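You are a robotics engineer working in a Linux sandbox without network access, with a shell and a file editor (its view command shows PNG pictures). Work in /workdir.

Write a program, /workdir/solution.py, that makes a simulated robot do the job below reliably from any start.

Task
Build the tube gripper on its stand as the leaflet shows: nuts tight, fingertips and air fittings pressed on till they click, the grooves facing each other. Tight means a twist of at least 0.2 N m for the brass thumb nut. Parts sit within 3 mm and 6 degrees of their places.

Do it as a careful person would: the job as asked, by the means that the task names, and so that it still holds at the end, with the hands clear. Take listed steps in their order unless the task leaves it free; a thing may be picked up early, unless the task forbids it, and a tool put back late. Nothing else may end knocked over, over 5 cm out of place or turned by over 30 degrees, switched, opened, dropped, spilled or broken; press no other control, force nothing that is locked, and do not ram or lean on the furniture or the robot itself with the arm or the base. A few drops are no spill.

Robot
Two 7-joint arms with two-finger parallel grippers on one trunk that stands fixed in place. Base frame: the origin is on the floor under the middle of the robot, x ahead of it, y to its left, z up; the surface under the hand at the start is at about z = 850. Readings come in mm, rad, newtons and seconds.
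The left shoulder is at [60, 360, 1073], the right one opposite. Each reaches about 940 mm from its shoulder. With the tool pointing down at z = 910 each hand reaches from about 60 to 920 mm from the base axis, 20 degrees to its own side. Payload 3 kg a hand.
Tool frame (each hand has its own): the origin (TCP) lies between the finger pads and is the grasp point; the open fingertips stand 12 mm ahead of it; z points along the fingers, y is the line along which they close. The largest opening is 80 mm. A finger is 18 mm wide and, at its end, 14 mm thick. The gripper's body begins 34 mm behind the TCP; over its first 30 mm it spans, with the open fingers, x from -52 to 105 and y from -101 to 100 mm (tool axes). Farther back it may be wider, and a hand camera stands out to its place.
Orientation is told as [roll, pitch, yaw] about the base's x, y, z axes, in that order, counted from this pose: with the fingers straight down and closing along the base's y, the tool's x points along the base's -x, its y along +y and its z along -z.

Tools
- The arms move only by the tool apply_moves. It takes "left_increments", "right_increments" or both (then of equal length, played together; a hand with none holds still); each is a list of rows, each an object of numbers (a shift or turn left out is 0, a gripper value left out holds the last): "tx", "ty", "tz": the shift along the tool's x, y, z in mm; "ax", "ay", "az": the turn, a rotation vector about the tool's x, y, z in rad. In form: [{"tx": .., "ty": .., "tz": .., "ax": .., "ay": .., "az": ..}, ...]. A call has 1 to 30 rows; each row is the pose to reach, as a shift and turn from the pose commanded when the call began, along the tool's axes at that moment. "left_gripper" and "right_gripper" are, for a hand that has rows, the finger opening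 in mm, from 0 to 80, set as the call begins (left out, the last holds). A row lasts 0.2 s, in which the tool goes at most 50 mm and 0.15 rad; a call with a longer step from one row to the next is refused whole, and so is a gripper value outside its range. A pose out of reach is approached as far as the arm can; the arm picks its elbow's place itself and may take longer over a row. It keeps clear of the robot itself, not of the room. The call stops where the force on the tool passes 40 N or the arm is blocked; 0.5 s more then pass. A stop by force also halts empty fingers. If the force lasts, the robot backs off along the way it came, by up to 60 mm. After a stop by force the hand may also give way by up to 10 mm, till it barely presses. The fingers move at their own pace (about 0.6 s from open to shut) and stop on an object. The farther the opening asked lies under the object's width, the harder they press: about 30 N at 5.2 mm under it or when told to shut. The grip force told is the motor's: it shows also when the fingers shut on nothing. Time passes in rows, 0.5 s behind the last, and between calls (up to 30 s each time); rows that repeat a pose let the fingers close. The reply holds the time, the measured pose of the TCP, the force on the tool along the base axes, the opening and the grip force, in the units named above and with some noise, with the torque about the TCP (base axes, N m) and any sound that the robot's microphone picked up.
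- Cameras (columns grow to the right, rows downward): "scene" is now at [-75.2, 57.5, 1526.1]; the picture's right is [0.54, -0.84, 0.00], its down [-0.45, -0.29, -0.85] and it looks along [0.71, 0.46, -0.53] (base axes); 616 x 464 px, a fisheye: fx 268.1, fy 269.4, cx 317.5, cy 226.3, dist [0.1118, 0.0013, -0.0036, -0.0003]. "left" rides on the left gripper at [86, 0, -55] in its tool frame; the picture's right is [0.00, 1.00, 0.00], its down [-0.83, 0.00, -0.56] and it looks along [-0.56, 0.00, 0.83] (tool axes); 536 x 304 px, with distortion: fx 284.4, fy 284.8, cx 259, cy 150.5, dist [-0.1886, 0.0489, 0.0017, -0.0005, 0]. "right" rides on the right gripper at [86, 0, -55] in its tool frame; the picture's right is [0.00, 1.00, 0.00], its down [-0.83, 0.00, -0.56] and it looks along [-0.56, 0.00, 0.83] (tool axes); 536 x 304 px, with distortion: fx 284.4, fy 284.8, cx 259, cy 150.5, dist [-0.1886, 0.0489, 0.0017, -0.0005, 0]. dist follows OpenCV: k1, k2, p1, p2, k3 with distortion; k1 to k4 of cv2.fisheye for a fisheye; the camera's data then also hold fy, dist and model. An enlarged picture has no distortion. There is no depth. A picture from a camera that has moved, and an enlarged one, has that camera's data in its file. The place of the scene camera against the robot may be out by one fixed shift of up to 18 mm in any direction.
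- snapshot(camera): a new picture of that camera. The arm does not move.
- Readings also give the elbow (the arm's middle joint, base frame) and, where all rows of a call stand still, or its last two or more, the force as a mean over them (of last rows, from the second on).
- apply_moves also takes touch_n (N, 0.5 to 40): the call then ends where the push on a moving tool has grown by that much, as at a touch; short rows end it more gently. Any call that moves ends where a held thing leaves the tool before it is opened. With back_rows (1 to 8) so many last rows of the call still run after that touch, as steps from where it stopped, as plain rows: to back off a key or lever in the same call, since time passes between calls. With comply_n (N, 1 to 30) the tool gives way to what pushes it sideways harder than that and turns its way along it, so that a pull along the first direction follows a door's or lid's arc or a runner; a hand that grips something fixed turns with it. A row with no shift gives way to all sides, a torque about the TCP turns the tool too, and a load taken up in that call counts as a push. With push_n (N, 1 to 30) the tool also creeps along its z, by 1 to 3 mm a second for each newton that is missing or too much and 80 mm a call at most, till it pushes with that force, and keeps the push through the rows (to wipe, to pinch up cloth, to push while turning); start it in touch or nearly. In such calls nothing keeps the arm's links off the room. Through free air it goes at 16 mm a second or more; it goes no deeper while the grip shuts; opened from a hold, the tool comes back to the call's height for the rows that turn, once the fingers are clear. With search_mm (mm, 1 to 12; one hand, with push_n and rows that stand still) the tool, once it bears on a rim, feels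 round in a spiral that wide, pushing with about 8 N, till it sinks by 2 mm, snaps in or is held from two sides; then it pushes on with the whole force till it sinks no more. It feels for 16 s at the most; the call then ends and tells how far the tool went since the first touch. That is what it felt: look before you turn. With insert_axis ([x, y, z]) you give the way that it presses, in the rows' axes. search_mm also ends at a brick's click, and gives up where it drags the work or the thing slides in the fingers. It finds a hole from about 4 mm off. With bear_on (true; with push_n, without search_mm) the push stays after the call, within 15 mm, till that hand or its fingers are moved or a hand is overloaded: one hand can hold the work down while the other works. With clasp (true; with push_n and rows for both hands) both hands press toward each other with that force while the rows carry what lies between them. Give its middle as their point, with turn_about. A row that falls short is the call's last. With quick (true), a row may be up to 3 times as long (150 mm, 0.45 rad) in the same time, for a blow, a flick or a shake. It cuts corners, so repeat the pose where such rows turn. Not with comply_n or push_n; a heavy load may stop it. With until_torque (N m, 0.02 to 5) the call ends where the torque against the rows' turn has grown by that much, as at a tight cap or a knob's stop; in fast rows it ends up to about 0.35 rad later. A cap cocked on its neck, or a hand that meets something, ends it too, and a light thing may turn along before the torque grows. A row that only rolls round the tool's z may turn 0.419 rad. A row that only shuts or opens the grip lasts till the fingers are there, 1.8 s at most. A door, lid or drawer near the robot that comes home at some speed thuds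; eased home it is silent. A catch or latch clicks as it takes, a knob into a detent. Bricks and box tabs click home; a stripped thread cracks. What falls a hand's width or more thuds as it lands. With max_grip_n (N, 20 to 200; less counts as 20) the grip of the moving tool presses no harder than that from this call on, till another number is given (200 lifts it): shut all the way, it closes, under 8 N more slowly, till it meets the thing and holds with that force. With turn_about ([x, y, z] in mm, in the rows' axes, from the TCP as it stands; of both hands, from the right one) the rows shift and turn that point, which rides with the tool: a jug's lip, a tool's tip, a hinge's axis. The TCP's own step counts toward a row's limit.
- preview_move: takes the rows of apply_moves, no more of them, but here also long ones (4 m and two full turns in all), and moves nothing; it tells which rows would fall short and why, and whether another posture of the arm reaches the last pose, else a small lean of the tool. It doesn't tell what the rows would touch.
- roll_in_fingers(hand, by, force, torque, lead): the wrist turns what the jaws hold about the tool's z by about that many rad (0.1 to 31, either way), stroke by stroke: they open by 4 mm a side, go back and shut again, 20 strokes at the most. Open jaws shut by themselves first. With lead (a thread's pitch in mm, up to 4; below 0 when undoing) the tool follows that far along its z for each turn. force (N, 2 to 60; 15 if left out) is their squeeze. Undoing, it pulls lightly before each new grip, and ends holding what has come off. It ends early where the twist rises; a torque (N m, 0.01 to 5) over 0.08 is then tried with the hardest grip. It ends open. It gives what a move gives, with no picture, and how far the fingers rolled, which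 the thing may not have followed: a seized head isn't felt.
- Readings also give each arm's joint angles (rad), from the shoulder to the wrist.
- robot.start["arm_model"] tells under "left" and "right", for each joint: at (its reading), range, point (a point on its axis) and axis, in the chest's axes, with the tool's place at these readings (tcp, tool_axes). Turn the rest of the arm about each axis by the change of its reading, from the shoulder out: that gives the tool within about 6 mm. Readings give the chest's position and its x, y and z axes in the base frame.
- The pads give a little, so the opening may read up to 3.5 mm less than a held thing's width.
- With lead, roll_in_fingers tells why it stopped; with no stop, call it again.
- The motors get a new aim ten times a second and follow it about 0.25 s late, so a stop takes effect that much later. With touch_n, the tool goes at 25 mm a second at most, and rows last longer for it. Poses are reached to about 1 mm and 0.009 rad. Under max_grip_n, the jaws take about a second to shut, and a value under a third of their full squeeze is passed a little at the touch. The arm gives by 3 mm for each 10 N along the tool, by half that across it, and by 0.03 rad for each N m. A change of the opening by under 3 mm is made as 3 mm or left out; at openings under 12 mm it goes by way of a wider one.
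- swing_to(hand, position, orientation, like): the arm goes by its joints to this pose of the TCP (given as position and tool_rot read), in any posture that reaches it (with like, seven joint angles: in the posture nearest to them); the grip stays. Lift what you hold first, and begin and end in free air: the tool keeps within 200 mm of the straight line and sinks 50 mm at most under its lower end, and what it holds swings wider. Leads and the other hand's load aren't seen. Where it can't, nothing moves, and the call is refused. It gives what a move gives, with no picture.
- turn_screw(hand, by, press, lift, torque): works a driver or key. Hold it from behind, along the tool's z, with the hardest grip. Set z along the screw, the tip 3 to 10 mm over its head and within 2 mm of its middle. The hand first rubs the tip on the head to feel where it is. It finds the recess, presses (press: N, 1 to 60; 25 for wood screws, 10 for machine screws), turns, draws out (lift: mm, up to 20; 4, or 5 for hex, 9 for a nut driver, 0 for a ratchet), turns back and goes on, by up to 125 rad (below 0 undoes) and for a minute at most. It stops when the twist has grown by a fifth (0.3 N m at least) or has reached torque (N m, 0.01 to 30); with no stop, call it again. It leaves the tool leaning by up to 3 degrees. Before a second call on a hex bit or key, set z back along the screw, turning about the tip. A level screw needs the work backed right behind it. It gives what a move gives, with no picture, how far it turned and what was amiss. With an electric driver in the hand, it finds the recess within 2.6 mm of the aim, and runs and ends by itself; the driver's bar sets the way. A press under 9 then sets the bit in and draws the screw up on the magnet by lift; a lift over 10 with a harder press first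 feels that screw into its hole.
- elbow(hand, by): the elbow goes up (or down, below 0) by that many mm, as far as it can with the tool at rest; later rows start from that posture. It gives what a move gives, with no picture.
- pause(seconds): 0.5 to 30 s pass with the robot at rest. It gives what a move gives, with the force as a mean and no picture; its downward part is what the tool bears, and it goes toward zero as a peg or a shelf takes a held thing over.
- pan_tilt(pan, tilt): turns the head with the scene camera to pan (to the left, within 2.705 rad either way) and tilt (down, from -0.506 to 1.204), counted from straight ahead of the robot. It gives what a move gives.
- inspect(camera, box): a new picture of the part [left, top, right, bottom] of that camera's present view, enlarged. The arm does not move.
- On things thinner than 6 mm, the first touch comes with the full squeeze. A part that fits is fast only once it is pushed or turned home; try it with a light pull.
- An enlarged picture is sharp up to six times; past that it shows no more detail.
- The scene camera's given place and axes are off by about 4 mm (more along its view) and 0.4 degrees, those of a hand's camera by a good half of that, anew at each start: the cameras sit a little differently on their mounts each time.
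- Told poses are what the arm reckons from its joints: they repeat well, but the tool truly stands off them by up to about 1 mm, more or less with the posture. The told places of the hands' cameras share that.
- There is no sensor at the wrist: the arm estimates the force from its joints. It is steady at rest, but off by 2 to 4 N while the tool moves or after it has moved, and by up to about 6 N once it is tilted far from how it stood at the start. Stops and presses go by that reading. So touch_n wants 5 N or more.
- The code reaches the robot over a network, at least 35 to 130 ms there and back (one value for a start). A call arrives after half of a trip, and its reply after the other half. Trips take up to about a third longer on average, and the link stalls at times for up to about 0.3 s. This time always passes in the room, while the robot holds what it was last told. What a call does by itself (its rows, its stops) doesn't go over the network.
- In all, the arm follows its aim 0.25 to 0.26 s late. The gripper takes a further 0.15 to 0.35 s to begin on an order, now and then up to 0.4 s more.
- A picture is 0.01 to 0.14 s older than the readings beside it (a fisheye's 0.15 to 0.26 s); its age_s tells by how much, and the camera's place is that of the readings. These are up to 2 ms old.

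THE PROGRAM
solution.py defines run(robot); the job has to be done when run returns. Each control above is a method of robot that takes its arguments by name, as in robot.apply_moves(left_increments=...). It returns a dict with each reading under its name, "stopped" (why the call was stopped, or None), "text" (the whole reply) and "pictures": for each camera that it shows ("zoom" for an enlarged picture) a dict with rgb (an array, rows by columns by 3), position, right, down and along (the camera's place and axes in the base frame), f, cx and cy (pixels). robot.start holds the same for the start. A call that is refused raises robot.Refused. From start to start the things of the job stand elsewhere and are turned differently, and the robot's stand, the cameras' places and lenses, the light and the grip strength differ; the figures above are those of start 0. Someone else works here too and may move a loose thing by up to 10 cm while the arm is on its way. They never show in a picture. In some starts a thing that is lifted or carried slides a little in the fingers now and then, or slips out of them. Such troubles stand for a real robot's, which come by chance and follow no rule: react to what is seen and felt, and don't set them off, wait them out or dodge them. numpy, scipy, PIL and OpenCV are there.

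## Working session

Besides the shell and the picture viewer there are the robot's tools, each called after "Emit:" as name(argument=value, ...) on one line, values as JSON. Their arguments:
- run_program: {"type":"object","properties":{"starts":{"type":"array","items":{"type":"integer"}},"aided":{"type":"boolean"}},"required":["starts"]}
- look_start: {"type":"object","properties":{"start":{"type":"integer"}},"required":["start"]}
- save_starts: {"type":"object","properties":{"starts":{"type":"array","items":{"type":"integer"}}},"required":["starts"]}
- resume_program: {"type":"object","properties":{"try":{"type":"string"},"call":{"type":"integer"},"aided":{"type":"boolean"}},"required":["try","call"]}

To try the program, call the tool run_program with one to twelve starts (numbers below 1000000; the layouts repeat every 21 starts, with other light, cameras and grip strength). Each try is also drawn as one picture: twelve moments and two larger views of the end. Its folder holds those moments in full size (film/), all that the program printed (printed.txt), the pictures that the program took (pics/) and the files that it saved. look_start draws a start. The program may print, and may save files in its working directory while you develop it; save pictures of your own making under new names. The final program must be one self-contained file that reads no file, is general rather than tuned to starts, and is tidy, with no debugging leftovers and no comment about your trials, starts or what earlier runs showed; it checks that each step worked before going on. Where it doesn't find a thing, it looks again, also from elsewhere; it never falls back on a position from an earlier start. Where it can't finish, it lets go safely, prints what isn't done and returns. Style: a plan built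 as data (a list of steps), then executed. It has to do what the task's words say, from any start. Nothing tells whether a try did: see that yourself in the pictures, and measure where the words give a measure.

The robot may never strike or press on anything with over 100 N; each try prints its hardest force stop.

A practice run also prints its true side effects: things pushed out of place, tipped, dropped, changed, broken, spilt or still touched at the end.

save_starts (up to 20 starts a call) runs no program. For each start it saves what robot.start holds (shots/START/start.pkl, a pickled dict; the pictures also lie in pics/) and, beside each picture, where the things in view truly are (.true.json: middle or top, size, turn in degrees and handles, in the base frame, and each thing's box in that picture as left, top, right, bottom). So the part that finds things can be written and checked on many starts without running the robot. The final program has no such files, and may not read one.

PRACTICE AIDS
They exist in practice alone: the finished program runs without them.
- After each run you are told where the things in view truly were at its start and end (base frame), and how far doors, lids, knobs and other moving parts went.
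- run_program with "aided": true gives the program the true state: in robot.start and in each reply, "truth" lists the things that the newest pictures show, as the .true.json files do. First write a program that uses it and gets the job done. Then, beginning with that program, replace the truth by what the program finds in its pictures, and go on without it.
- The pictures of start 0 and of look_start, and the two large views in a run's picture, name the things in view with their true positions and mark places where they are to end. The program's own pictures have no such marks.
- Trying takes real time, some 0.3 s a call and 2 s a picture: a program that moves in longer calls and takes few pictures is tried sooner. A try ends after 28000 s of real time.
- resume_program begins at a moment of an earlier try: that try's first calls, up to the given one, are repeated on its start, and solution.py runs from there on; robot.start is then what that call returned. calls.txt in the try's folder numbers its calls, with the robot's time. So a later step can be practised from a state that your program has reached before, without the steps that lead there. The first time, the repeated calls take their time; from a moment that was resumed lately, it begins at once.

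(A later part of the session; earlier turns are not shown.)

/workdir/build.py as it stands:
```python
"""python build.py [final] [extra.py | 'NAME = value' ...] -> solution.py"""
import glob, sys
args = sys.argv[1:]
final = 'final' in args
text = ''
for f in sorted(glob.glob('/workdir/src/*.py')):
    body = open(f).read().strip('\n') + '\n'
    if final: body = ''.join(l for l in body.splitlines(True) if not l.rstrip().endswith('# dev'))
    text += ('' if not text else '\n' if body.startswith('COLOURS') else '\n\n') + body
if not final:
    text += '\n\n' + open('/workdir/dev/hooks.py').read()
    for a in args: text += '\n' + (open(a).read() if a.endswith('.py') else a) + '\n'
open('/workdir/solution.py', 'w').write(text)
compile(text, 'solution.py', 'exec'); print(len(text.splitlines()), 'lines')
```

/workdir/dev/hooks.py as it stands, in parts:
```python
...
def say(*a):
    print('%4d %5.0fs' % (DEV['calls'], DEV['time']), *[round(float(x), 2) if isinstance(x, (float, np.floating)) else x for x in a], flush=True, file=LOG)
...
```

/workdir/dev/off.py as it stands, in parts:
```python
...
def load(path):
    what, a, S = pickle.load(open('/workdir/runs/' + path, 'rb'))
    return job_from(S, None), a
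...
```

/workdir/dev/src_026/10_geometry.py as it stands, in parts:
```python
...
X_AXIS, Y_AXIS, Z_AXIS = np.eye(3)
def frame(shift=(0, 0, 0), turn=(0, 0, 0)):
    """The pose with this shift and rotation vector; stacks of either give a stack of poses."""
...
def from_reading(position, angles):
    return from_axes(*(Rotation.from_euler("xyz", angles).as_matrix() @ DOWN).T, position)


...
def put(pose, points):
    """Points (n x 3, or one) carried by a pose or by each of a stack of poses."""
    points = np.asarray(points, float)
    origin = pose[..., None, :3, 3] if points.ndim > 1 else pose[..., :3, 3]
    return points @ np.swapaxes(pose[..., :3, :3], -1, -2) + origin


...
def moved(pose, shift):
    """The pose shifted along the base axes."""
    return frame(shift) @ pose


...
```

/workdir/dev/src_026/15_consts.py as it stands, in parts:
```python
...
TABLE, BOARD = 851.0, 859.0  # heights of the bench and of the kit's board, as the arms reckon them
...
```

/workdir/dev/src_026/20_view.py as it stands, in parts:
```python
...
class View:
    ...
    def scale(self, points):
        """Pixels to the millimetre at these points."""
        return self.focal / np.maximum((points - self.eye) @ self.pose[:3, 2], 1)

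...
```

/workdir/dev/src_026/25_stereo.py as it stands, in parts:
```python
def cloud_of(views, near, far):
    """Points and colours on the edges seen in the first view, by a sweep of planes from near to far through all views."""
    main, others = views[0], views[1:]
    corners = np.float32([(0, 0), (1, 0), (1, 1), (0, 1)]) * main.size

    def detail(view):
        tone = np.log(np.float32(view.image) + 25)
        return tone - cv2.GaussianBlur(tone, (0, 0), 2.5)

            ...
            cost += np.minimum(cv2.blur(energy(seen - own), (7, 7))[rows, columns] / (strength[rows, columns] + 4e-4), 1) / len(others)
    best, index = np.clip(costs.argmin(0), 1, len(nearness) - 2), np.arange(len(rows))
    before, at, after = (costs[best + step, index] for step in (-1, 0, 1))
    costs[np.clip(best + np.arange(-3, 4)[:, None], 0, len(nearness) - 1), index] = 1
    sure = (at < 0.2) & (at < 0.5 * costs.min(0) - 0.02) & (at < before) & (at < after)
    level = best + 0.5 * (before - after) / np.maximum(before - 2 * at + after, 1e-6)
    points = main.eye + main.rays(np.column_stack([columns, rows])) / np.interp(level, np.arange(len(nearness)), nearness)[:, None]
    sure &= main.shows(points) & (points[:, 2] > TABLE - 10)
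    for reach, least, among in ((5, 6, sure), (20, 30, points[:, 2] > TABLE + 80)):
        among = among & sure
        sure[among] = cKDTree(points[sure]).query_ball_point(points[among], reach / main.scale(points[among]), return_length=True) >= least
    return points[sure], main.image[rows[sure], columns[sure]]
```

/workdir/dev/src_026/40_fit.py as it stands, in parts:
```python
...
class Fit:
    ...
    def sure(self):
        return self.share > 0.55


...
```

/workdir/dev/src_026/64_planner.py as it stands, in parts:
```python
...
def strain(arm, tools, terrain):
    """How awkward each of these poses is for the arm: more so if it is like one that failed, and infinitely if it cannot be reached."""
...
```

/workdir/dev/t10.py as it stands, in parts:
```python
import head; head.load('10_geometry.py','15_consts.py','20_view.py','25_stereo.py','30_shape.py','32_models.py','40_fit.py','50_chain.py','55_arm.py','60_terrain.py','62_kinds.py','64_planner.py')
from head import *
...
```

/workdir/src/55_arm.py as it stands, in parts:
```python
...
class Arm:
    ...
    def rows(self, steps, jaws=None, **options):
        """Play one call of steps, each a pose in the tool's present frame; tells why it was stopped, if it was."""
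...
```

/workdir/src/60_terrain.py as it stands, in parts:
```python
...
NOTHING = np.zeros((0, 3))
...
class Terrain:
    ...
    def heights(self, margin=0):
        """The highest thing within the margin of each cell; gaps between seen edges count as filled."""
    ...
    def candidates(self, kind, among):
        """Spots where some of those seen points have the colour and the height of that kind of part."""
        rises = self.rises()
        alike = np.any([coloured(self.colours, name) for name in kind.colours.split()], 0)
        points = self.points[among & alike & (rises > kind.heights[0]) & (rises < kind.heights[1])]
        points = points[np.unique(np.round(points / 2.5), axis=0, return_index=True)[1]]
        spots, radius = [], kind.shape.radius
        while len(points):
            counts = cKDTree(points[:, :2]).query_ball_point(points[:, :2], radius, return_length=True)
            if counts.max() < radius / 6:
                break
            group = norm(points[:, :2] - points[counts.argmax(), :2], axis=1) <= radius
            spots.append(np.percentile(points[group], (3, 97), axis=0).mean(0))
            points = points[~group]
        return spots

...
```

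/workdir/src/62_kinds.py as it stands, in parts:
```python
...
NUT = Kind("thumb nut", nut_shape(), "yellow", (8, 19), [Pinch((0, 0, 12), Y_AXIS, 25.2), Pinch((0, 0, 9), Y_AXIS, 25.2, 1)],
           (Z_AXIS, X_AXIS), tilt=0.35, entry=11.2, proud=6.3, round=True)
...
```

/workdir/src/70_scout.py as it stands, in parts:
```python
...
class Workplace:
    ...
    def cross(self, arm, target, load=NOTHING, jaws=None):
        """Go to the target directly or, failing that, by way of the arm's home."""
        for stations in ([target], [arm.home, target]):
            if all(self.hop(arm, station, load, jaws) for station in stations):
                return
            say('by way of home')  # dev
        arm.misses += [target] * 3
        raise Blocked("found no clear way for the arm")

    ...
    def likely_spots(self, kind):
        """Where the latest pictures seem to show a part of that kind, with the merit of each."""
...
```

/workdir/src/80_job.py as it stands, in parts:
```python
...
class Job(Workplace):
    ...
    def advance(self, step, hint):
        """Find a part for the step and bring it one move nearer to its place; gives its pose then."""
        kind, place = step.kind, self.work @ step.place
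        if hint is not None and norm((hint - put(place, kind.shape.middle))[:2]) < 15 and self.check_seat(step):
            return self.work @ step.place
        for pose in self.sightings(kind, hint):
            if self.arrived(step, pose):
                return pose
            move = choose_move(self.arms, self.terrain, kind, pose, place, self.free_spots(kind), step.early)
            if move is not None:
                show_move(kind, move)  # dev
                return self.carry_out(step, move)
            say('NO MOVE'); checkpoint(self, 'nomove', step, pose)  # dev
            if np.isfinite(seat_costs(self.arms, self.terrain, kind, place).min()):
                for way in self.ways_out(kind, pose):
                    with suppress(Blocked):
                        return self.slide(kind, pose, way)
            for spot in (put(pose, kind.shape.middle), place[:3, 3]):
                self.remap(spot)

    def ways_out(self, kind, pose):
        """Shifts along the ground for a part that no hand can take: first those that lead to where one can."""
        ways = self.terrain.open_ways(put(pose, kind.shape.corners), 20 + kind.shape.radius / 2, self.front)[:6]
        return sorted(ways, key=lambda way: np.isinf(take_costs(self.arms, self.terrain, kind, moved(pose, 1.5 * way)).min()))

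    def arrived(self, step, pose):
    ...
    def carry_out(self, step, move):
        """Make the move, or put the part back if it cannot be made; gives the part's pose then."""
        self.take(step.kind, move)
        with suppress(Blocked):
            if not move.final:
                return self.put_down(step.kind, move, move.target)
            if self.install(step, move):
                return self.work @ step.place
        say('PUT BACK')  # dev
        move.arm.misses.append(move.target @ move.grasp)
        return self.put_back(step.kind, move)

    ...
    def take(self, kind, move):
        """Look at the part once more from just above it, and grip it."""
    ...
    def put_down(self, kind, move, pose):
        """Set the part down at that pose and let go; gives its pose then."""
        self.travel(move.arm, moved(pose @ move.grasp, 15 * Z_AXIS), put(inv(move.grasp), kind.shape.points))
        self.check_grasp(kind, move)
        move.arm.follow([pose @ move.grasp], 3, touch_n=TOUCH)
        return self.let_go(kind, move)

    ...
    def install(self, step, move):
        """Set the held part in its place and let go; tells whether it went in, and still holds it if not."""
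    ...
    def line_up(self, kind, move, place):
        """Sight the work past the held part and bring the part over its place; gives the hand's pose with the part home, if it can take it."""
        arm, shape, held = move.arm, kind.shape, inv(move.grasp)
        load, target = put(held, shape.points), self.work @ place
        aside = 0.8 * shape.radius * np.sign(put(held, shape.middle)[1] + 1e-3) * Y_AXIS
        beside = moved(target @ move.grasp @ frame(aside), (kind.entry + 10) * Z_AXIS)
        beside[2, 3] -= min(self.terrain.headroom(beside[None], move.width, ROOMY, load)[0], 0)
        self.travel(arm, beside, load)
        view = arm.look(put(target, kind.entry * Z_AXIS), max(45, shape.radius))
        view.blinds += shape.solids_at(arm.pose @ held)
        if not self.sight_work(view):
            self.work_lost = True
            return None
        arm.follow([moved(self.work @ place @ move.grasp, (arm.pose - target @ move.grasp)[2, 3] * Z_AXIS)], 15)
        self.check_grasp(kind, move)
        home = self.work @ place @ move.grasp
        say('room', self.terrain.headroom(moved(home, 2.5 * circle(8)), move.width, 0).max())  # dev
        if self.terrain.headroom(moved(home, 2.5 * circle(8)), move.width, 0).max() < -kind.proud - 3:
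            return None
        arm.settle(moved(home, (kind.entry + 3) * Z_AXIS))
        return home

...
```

```bash
cd /workdir; cp -r src dev/src_028; cat dev/e.sh; grep -B1 "by way of home" runs/02[5678]*/log.txt | grep -v "^--" | cut -c1-150 | head -60
```

```text
#!/bin/bash
# runs an edit script from stdin with sub/span at hand
cd /workdir/dev && { echo 'from ed import *'; cat; } | python -
runs/025_start0/log.txt- 178   247s descent None [-0.43  0.62  0.41] gap 17.4 18
runs/025_start0/log.txt: 178   247s by way of home
runs/025_start0/log.txt: 180   253s by way of home
runs/026_start18/log.txt- 128   145s HOP None [ 142.78 -147.17   33.28] [ 0.15 -0.   -1.54] [ 0.12  1.16  0.45  0.1  -0.53  1.94 -1.15] [-0.08  0.2  -
runs/026_start18/log.txt: 128   145s by way of home
runs/026_start18/log.txt- 131   148s HOP None [ 373.7  -197.63  -81.02] [ 0.05 -0.09 -1.27] [ 0.11  1.15  0.49  0.11 -0.56  1.95 -1.14] [-0.2  -0.58 -
runs/026_start18/log.txt: 131   148s by way of home
runs/026_start18/log.txt- 132   150s HOP None [ 124.64 -199.16   38.12] [ 0.04 -0.   -0.48] [ 0.1   1.16  0.61  0.1  -0.68  1.96 -1.13] [-0.13  0.24 -
runs/026_start18/log.txt: 132   150s by way of home
runs/026_start18/log.txt- 135   153s HOP None [ 371.   -193.83  -75.92] [ 0.05 -0.09 -1.25] [ 0.1   1.15  0.68  0.11 -0.75  1.97 -1.12] [-0.2  -0.58 -
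runs/026_start18/log.txt: 135   153s by way of home
runs/026_start18/log.txt- 137   156s HOP None [ 95.93 -99.42  44.68] [ 0.25 -0.01 -2.49] [ 0.08  1.15  0.79  0.12 -0.85  1.97 -1.06] [-0.05  0.27 -0.0
runs/026_start18/log.txt: 137   156s by way of home
runs/026_start18/log.txt- 140   158s HOP None [ 367.6  -189.93  -70.92] [ 0.05 -0.09 -1.19] [ 0.08  1.15  0.88  0.11 -0.93  1.99 -1.05] [-0.2  -0.58 -
runs/026_start18/log.txt: 140   158s by way of home
runs/026_start18/log.txt- 141   160s HOP None [  64.45 -204.7    47.72] [-0.07  0.    0.63] [ 0.07  1.15  0.98  0.11 -1.03  1.99 -1.06] [-0.14  0.37 -
runs/026_start18/log.txt: 141   160s by way of home
runs/026_start18/log.txt- 143   162s HOP None [ 365.4  -184.33  -65.82] [ 0.04 -0.1  -1.19] [ 0.07  1.15  1.05  0.1  -1.1   2.   -1.06] [-0.2  -0.58 -
runs/026_start18/log.txt: 143   162s by way of home
runs/026_start18/log.txt- 144   164s HOP None [  22.2  -157.65   53.43] [-0.18  0.02  1.62] [ 0.04  1.15  1.14  0.13 -1.18  2.01 -1.11] [-0.1   0.45 -
runs/026_start18/log.txt: 144   164s by way of home
runs/026_start18/log.txt- 146   166s HOP None [ 364.4  -177.63  -61.02] [ 0.04 -0.1  -1.24] [ 0.05  1.14  1.14  0.12 -1.18  2.02 -1.11] [-0.2  -0.58 -
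runs/026_start18/log.txt: 146   166s by way of home
runs/026_start18/log.txt- 147   168s HOP None [ 204.19 -174.86   98.36] [-0.14 -0.42 -0.96] [ 0.05  1.15  1.23  0.11 -1.26  2.02 -1.1 ] [-0.17 -0.14 -
runs/026_start18/log.txt: 147   168s by way of home
runs/026_start18/log.txt- 148   169s HOP None [ 362.5  -175.83  -59.82] [ 0.04 -0.1  -1.23] [ 0.05  1.15  1.22  0.1  -1.26  2.03 -1.11] [-0.2  -0.58 -
runs/026_start18/log.txt: 148   169s by way of home
runs/026_start18/log.txt- 149   171s HOP None [168.54 -44.65 101.36] [-0.27 -0.31 -1.98] [ 0.04  1.15  1.32  0.11 -1.36  2.03 -1.07] [ 0.07 -0.04  0.0
runs/026_start18/log.txt: 149   171s by way of home
runs/026_start18/log.txt- 150   172s HOP None [ 361.4  -174.53  -57.62] [ 0.04 -0.1  -1.19] [ 0.05  1.15  1.32  0.1  -1.36  2.04 -1.07] [-0.2  -0.58 -
runs/026_start18/log.txt: 150   172s by way of home
runs/026_start18/log.txt- 151   174s HOP None [ 106.93 -264.72  100.98] [-0.01 -0.45  0.12] [ 0.05  1.15  1.4   0.09 -1.44  2.04 -1.08] [-0.35  0.36 -
runs/026_start18/log.txt: 151   174s by way of home
runs/026_start18/log.txt- 152   175s HOP None [ 359.8  -170.93  -56.32] [ 0.03 -0.11 -1.19] [ 0.04  1.15  1.4   0.11 -1.43  2.05 -1.07] [-0.2  -0.58 -
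runs/026_start18/log.txt: 152   175s by way of home
runs/026_start18/log.txt- 154   179s HOP None [  72.86 -118.1    53.42] [ 0.57  0.02 -2.72] [-0.18  1.13  1.46  0.45 -1.34  2.03 -0.68] [-0.14  0.3  -
runs/026_start18/log.txt: 154   179s by way of home
runs/026_start2/log.txt- 941  1490s PUT BACK
runs/026_start2/log.txt: 941  1490s by way of home
runs/026_start2/log.txt: 944  1498s by way of home
runs/027_start28/log.txt- 737  1114s HOP None [ 28.6   22.36 -22.25] [-0.1  -0.2   1.79] [ 0.36  1.24  0.41  0.45 -0.56  1.38 -2.01] [ 0.38  0.87  0.0
runs/027_start28/log.txt: 737  1114s by way of home
runs/028_start21/log.txt- 215   340s descent None [0.18 0.75 0.54] gap 17.4 18
runs/028_start21/log.txt: 215   340s by way of home
runs/028_start21/log.txt: 217   345s by way of home
runs/028_start29/log.txt- 747  1148s HOP None [ 0.8  -0.57 -0.04] [-0.   -0.   -0.01] [-0.07  0.7   0.53  1.46  0.07  1.53 -2.42] [ 0.27  0.63  0.08  
runs/028_start29/log.txt: 747  1148s by way of home
runs/028_start29/log.txt- 752  1163s HOP None [-0.4  -0.47 -1.54] [ 0. -0. -0.] [-0.08  0.66  0.54  1.43  0.08  1.61 -2.41] [ 0.26  0.6   0.08  1.41  
runs/028_start29/log.txt: 752  1163s by way of home
runs/028_start34/log.txt- 934  1543s descent None [ 0.81 -0.13 -0.04] gap 12.1 14
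runs/028_start34/log.txt: 934  1543s by way of home
```

```bash
cd /workdir; dev/e.sh <<'EOF'
sub('25_stereo.py', '''    for reach, least, among in ((5, 6, sure), (20, 30, points[:, 2] > TABLE + 80)):
        among = among & sure
        sure[among] = cKDTree(points[sure]).query_ball_point(points[among], reach / main.scale(points[among]), return_length=True) >= least
    return points[sure], main.image[rows[sure], columns[sure]]''',
'''    high = points[:, 2] > TABLE + 80
    sure[sure] = neighbours(points[sure], points[sure], 5 / main.scale(points[sure])) >= 6
    high &= sure
    crowded = neighbours(points[high], points[sure], 20 / main.scale(points[high])) >= 30
    sure[high] = crowded & (neighbours(points[high], thinned(points[sure], 5), 25) >= 6)
    return points[sure], main.image[rows[sure], columns[sure]]''')
sub('25_stereo.py', '''def cloud_of(''', '''def neighbours(points, among, reach):
    """How many of those points lie within reach of each of these."""
    return cKDTree(among).query_ball_point(points, reach, return_length=True)


def thinned(points, cell):
    """One of the points for each cell of that size."""
    return points[np.unique(np.round(points / cell), axis=0, return_index=True)[1]]


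def cloud_of(''')
sub('25_stereo.py', '''    high = points[:, 2] > TABLE + 80
    sure[sure] = neighbours(points[sure], points[sure], 5 / main.scale(points[sure])) >= 6
    high &= sure
''', '''    sure[sure] = neighbours(points[sure], points[sure], 5 / main.scale(points[sure])) >= 6
    high = sure & (points[:, 2] > TABLE + 80)
''')
sub('60_terrain.py', '''        points = self.points[among & alike & (rises > kind.heights[0]) & (rises < kind.heights[1])]
        points = points[np.unique(np.round(points / 2.5), axis=0, return_index=True)[1]]
''', '''        points = thinned(self.points[among & alike & (rises > kind.heights[0]) & (rises < kind.heights[1])], 2.5)
''')
sub('60_terrain.py', '''cKDTree(points[:, :2]).query_ball_point(points[:, :2], radius, return_length=True)''', '''neighbours(points[:, :2], points[:, :2], radius)''')
sub('70_scout.py', '''        """Go to the target directly or, failing that, by way of the arm's home."""
        for stations in ([target], [arm.home, target]):''', '''        """Go to the target directly or, failing that, by way of the arm's home or, with a load, of the front of the bench."""
        detour = from_reading(self.front + 100 * Z_AXIS, (0, 0, 0)) if len(load) else arm.home
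        for stations in ([target], [detour, target]):''')
sub('80_job.py', '''        self.take(step.kind, move)
        with suppress(Blocked):
            if not move.final:
                return self.put_down(step.kind, move, move.target)
            if self.install(step, move):
                return self.work @ step.place
        say('PUT BACK')  # dev
''', '''        with suppress(Blocked):
            self.take(step.kind, move)
            if not move.final:
                return self.put_down(step.kind, move, move.target)
            if self.install(step, move):
                return self.work @ step.place
        say('PUT BACK', move.arm.holding)  # dev
        if not move.arm.holding:
            return move.source
''')
sub('80_job.py', '''        aside = 0.8 * shape.radius * np.sign(put(held, shape.middle)[1] + 1e-3) * Y_AXIS
        beside = moved(target @ move.grasp @ frame(aside), (kind.entry + 10) * Z_AXIS)
''', '''        aside = 0.8 * shape.radius * np.sign(put(held, shape.middle)[1] + 1e-3) * Y_AXIS
        posts = moved(target @ move.grasp @ frame(np.outer((1, -1, 0), aside)), (kind.entry + 10) * Z_AXIS)
        beside = posts[np.isinf(strain(arm, posts, self.terrain)).argmin()]
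''')
EOF
cat src/25_stereo.py | tail -12; cat src/30_shape.py src/40_fit.py
```

```text
    best, index = np.clip(costs.argmin(0), 1, len(nearness) - 2), np.arange(len(rows))
    before, at, after = (costs[best + step, index] for step in (-1, 0, 1))
    costs[np.clip(best + np.arange(-3, 4)[:, None], 0, len(nearness) - 1), index] = 1
    sure = (at < 0.2) & (at < 0.5 * costs.min(0) - 0.02) & (at < before) & (at < after)
    level = best + 0.5 * (before - after) / np.maximum(before - 2 * at + after, 1e-6)
    points = main.eye + main.rays(np.column_stack([columns, rows])) / np.interp(level, np.arange(len(nearness)), nearness)[:, None]
    sure &= main.shows(points) & (points[:, 2] > TABLE - 10)
    sure[sure] = neighbours(points[sure], points[sure], 5 / main.scale(points[sure])) >= 6
    high = sure & (points[:, 2] > TABLE + 80)
    crowded = neighbours(points[high], points[sure], 20 / main.scale(points[high])) >= 30
    sure[high] = crowded & (neighbours(points[high], thinned(points[sure], 5), 25) >= 6)
    return points[sure], main.image[rows[sure], columns[sure]]
# ---------------------------------------------------------------- shapes

class Shape:
    """A thing's edges, its colours and the convex solids that it is made of.

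    An edge is sampled every step mm, as rows of: point, piece of edge, outward direction of a fillet, radius of a fillet or rod.
    """

    def __init__(self, step):
        self.step, self.edges = step, np.zeros((0, 10))
        self.paints, self.pieces, self.solids = [], [], []

    def mark(self, points, pieces, outward=(0, 0, 0), radius=0.0):
        rows = np.zeros((len(points), 10))
        rows[:, :3], rows[:, 3:6], rows[:, 6:9], rows[:, 9] = points, pieces, outward, radius
        self.edges = np.vstack([self.edges, rows])

    def line(self, start, end, trim=0.6, outward=(0, 0, 0), radius=0.0):
        way = np.subtract(end, start)
        length = norm(way) - 2 * trim
        count = max(1, round(length / self.step))
        self.mark(start + np.outer(trim + length * (np.arange(count) + 0.5) / count, unit(way)), unit(way) * length / count, outward, radius)

    def ring(self, x, y, z, radius):
        spokes = circle(max(8, round(2 * np.pi * radius / self.step)))
        self.mark(radius * spokes + (x, y, z), np.cross(Z_AXIS, spokes) * 2 * np.pi * radius / len(spokes))

    def rim(self, outline, z, trim=0.6):
        for start, end in zip(outline, outline[1:] + outline[:1]):
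            self.line((*start, z), (*end, z), trim)

    def solid(self, corners):
        self.pieces.append(np.array(corners, float))
        self.solids.append(hull(corners))

    def block(self, xs, ys, zs, fillet=0.0, corner=0.0, bottom=False):
        """A box whose upright edges are rounded by corner, and its top and bottom edges by fillet."""
        middle, half = np.mean([xs, ys, zs], 1), np.ptp([xs, ys, zs], 1) / 2
        for way, a, b in product(np.eye(3), (-1, 1), (-1, 1)):
            outward = a * np.roll(way, 1) + b * np.roll(way, 2)
            radius, trim = (corner, fillet) if way[2] else (fillet, corner)
            if bottom or outward[2] >= 0:
                axis = middle + outward * (half - radius)
                self.line(axis - way * half, axis + way * half, trim + 0.5, unit(outward), radius)
        self.solid(middle + (half - 0.3 * np.array([corner, corner, fillet])) * list(product((-1, 1), repeat=3)))

    def rod(self, x, y, zs, radius, rims=(), colour=None):
        for end in rims:
            self.ring(x, y, zs[end], radius)
        for side in (-1, 1):
            self.line((x, y, zs[0]), (x, y, zs[1]), 0.2, radius=side * radius)
        self.solid(np.vstack([radius * circle(12) + (x, y, z) for z in zs]))
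        if colour:
            self.paints.append((colour, radius * circle(12) + (x, y, np.mean(zs))))

    def joined(self, other, pose):
        """This shape with another set on it at that pose."""
        both, turn = Shape(self.step), pose[:3, :3].T
        both.edges, both.paints = self.edges, self.paints
        both.mark(put(pose, other.edges[:, :3]), other.edges[:, 3:6] @ turn, other.edges[:, 6:9] @ turn, other.edges[:, 9])
        both.pieces, both.solids = self.pieces + [put(pose, piece) for piece in other.pieces], self.solids + other.solids_at(pose)
        return both

    def solids_at(self, pose):
        return [planes @ inv(pose) for planes in self.solids]

    @cached_property
    def corners(self):
        return np.vstack(self.pieces)

    @cached_property
    def points(self):
        """Points all over the boxes round its pieces."""
        return skin([np.column_stack([piece.min(0), piece.max(0)]) for piece in self.pieces], 7)

    @cached_property
    def middle(self):
        return (self.corners.min(0) + self.corners.max(0)) / 2

    @cached_property
    def radius(self):
        return norm(self.corners - self.middle, axis=1).max()

    def outline(self, eye):
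        """The edge points as seen from the eye (or from each of a stack), the piece of edge at each, and which of them show."""
        axis, pieces, outward, radius = np.hsplit(self.edges, [3, 6, 9])
        across = np.cross(unit(pieces), eye[..., None, :] - axis)
        near = np.minimum(np.abs(radius) / np.maximum(norm(across, axis=-1, keepdims=True), 1e-6), 1)
        side = np.sign((across * outward).sum(-1, keepdims=True) + 1e-6 * radius)
        grazed = near * unit(np.cross(across, pieces)) + side * np.sqrt(1 - near ** 2) * unit(across)
        on_fillet = (grazed * outward).sum(-1, keepdims=True) >= 0.707 * norm(outward, axis=1, keepdims=True)
        points = axis + np.abs(radius) * np.where(on_fillet, grazed, outward)
        return points, pieces, ~hidden(points, eye, self.solids)


def skin(boxes, spacing):
    """Points all over the faces of these boxes."""
    points = []
    for box in np.array(boxes, float):
        grid = np.array(list(product(*(np.linspace(low, high, int((high - low) / spacing) + 2) for low, high in box))))
        points.append(grid[(np.isclose(grid, box[:, 0]) | np.isclose(grid, box[:, 1])).any(1)])
    return np.vstack(points)


def circle(count):
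    angles = np.arange(count) * 2 * np.pi / count
    return np.column_stack([np.cos(angles), np.sin(angles), np.zeros(count)])
# ---------------------------------------------------------------- finding a shape's pose in pictures

FINE = (2, 1.3, 0.9, 0.6, 0.5, 0.4)  # reaches for a pose that is nearly known


@dataclass
class Fit:
    pose: np.ndarray
    share: float
    score: float
    colour: float

    @property
    def hue(self):
        """A factor for the right colours, which highlights may hide in part."""
        return min(1, self.colour / 0.5)

    @property
    def sure(self):
        return self.share > 0.55


def edge_matches(shape, pose, view, reach):
    """For each edge point in sight: the point, its sideways direction, how far off (mm) the picture's edge lies, how sure that is, and its length."""
    points, pieces, shown = shape.outline(put(inv(pose), view.eye))
    points, pieces = put(pose, points[shown]), pieces[shown] @ pose[:3, :3].T
    shown = view.shows(points)
    points, pieces = points[shown], pieces[shown]
    pixels, scale = view.pixels(points), view.scale(points)
    run = view.pixels(points + pieces / 2) - view.pixels(points - pieces / 2)
    ahead = unit(run)
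    across = ahead[:, ::-1] * (-1, 1)
    steps = np.arange(-reach - 1, reach + 1.1, 0.5)
    grid = pixels[:, None, None] + steps[:, None, None] * across[:, None, None] + np.array([[-1.5], [0], [1.5]]) * ahead[:, None, None]
    strips = np.sqrt(view.colours(grid) + 15) * 22
    profile = strips.mean(2)
    slope = norm(profile[:, 2:] - profile[:, :-2], axis=-1)
    slope = np.maximum(slope - norm(strips[:, 1:-1, 2] - strips[:, 1:-1, 0], axis=-1) * 0.4, 0)
    peaks = (slope[:, 1:-1] >= slope[:, :-2]) & (slope[:, 1:-1] > slope[:, 2:])
    merit = peaks * slope[:, 1:-1] / (slope[:, 1:-1] + 12) * np.exp(-(steps[2:-2] / reach) ** 2 * 1.4)
    best, index = merit.argmax(1) + 1, np.arange(len(points))
    before, at, after = (slope[index, best + step] for step in (-1, 0, 1))
    offset = steps[1:-1][best] + np.clip(0.25 * (before - after) / np.minimum(before - 2 * at + after, -1e-6), -0.3, 0.3)
    depthward = -(across * (pixels - view.centre)).sum(1) / view.focal
    sideways = np.column_stack([across, depthward]) @ view.pose[:3, :3].T
    sure = np.clip((at - 1.5) / 4, 0, 1) * (merit.max(1) > 0)
    return points, sideways, offset / scale, sure, norm(run, axis=1) / scale, scale


def refine(shape, pose, views, slack=(8, 8, 8, 0.3, 0.3, 0.3), reaches=(3, 2, 1.3, 0.9, 0.6, 0.5), axes=np.eye(3), play=0.01):
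    """The fit in which the shape's edges lie on those in the views.

    slack: how far the given pose may be off, in mm and rad along and about the axes; reaches: how far (mm) each round looks for edges;
    play: how far (mm) each view may be shifted against the others.
    """
    stiffness = np.diag(1 / np.square([*slack, *[play] * 3 * len(views)]))
    change = np.zeros(len(stiffness))
    shifts = change[6:].reshape(-1, 3)
    for reach in reaches:
        pivot = put(pose, shape.middle)
        found = [edge_matches(shape, own, view, float(np.clip(round(reach * view.scale(pivot)), 2, 30)))
                 for own, view in zip(moved(pose, shifts), views)]
        points, sideways, offset, sure, length, scale = map(np.concatenate, zip(*found))
        jacobian = np.hstack([sideways @ axes, np.cross(points - pivot, sideways) @ axes, block_diag(*(matches[1] for matches in found))])
        spread = np.maximum(0.3 * reach, 0.6 / scale)
        step = np.zeros_like(change)
        for _ in range(4):
            weight = 0.1 * sure * length / (spread ** 2 + (offset - jacobian @ step) ** 2)
            step = np.linalg.solve((jacobian.T * weight) @ jacobian + stiffness, (jacobian.T * weight) @ offset - stiffness @ change)
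        change += step
        pose = frame(pivot + axes @ step[:3], axes @ step[3:6]) @ moved(pose, -pivot)
    return Fit(pose, *evidence(shape, moved(pose, shifts), views))


def evidence(shape, poses, views):
    """How well each view bears its pose out: the share of edge found, the found less the missing length (mm), and the share of right colours."""
    found = [edge_matches(shape, pose, view, 4.0) for pose, view in zip(poses, views)]
    _, _, offset, sure, length, scale = map(np.concatenate, zip(*found))
    support = sure * np.exp(-(offset / (0.25 + 0.8 / scale)) ** 2)
    right = [np.zeros(0)]
    for (pose, view), (name, spots) in product(zip(poses, views), shape.paints):
        spots = put(pose, spots[~hidden(spots, put(inv(pose), view.eye), shape.solids)])
        right.append(coloured(view.colours(view.pixels(spots[view.shows(spots)])), name))
    right = np.concatenate(right)
    return support @ length / max(length.sum(), 22 * len(views)), (support - 0.4) @ length / len(views), (right.sum() + 0.5) / (len(right) + 0.5)


def likely_poses(shape, poses, view, span, count):
    """Those of the poses whose outlines match the view best when each may slide by up to span on its level."""
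    poses = poses.copy()
    middle = put(poses, shape.middle).mean(0)
    grain = shape.radius / 24
    zoom, shift = 1 / (grain * view.scale(middle)), int(span / grain) + 1
    half = 40 + shift
    origin = view.pixels(middle) - half / zoom
    image = cv2.GaussianBlur(np.sqrt(np.float32(view.image) + 15) * 22, (0, 0), 0.45 / zoom)
    image = cv2.warpAffine(image, np.column_stack([zoom * np.eye(2), -zoom * origin]), (2 * half, 2 * half), borderMode=cv2.BORDER_REPLICATE)
    slopes = np.stack([cv2.Sobel(image, -1, 1, 0), cv2.Sobel(image, -1, 0, 1)], -1) / 8
    whole = np.square(slopes).sum((2, 3)) + 1e-6
    maps = []
    for across in circle(24)[:12, :2]:
        part = np.square(slopes @ across).sum(2)
        answer = np.float32((part / whole) ** 5 * part / (part + 6))
        answer = cv2.GaussianBlur(cv2.dilate(answer, np.ones((2, 2))), (0, 0), 0.9)
        maps.append(answer - 0.6 * cv2.blur(answer, (15, 15)) - 0.15)
    windows = sliding_window_view(np.float32(maps), (2 * shift + 1,) * 2, axis=(1, 2))
    scores = []
    for some in np.array_split(poses, len(poses) // 100 + 1):
        points, pieces, shown = shape.outline(put(inv(some), view.eye))
        pixels = view.pixels(put(some, points))
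        runs = view.pixels(put(some, points + pieces)) - pixels
        bins = np.round(np.arctan2(runs[..., 0], -runs[..., 1]) * 12 / np.pi).astype(int) % 12
        cells = np.clip(np.round((pixels - origin) * zoom).astype(int) - shift, 0, windows.shape[1] - 1)
        for pose, seen, length, way, cell in zip(some, shown, np.float32(norm(runs, axis=-1)), bins, cells):
            table = np.tensordot(length[seen], windows[way[seen], cell[seen, 1], cell[seen, 0]], 1)
            scores.append(table.max())
            slide = np.array(np.unravel_index(table.argmax(), table.shape))[::-1] - shift
            centre = put(pose, shape.middle)
            pose[:3, 3] += view.on_level(view.pixels(centre) + slide / zoom, centre[2]) - centre
    return poses[np.argsort(scores)[::-1][:count]]


def best_fit(shape, guesses, views, **options):
    """The best of the fits that start from these guesses."""
    return max((refine(shape, guess, views, **options) for guess in guesses), key=lambda fit: fit.score * fit.hue)


def nudged(shape, pose, shifts=(), turns=()):
    """The pose, and the poses got by each of these shifts and turns about the shape's middle, either way."""
    pivot = put(pose, shape.middle)
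    steps = [frame(pivot + side * np.array(shift)) for shift in shifts for side in (-1, 1)]
    steps += [frame(pivot, side * np.array(turn)) for turn in turns for side in (-1, 1)]
    return [pose] + [step @ moved(pose, -pivot) for step in steps]
```

```bash
cd /workdir; python build.py && cd dev && cat > t32.py <<'E'
from off import *
import json, glob
from PIL import Image
print(neighbours(NOTHING,NOTHING,np.zeros(0)), thinned(NOTHING,5), neighbours(NOTHING,thinned(NOTHING,5),25))
job,a=load('028_start21/state/0494_step.pkl')
pts,col=cloud_of(job.scans[-1],100,700); print(len(pts),pts[:,2].max())
print(job.likely_spots(NUT))
E
python t32.py
```

```text
1927 lines
[] [] []
8882 887.8398546109773
   0     0s likely thumb nut [(0.84, [799.0, -125.0]), (0.84, [799.0, -125.0]), (0.84, [799.0, -125.0]), (0.83, [799.0, -125.0])]
[(np.float64(0.8399237654730962), array([ 799.07, -124.82,  866.61])), (np.float64(0.13514668079902334), array([ 850.19, -137.74,  869.57])), (np.float64(0.445204259973053), array([689.61,  85.57, 871.63])), (np.float64(0.020071067756621454), array([937.56,  45.58, 859.69])), (np.float64(0.005983803346357395), array([ 731.5 , -134.43,  868.57])), (np.float64(0.8342407083145233), array([ 799.07, -124.78,  866.63])), (np.float64(0.8353811595228186), array([ 799.06, -124.79,  866.63])), (np.float64(0.11721447927823361), array([ 739.56, -153.78,  876.7 ])), (np.float64(0.8420365412831196), array([ 799.07, -124.81,  866.63]))]
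```

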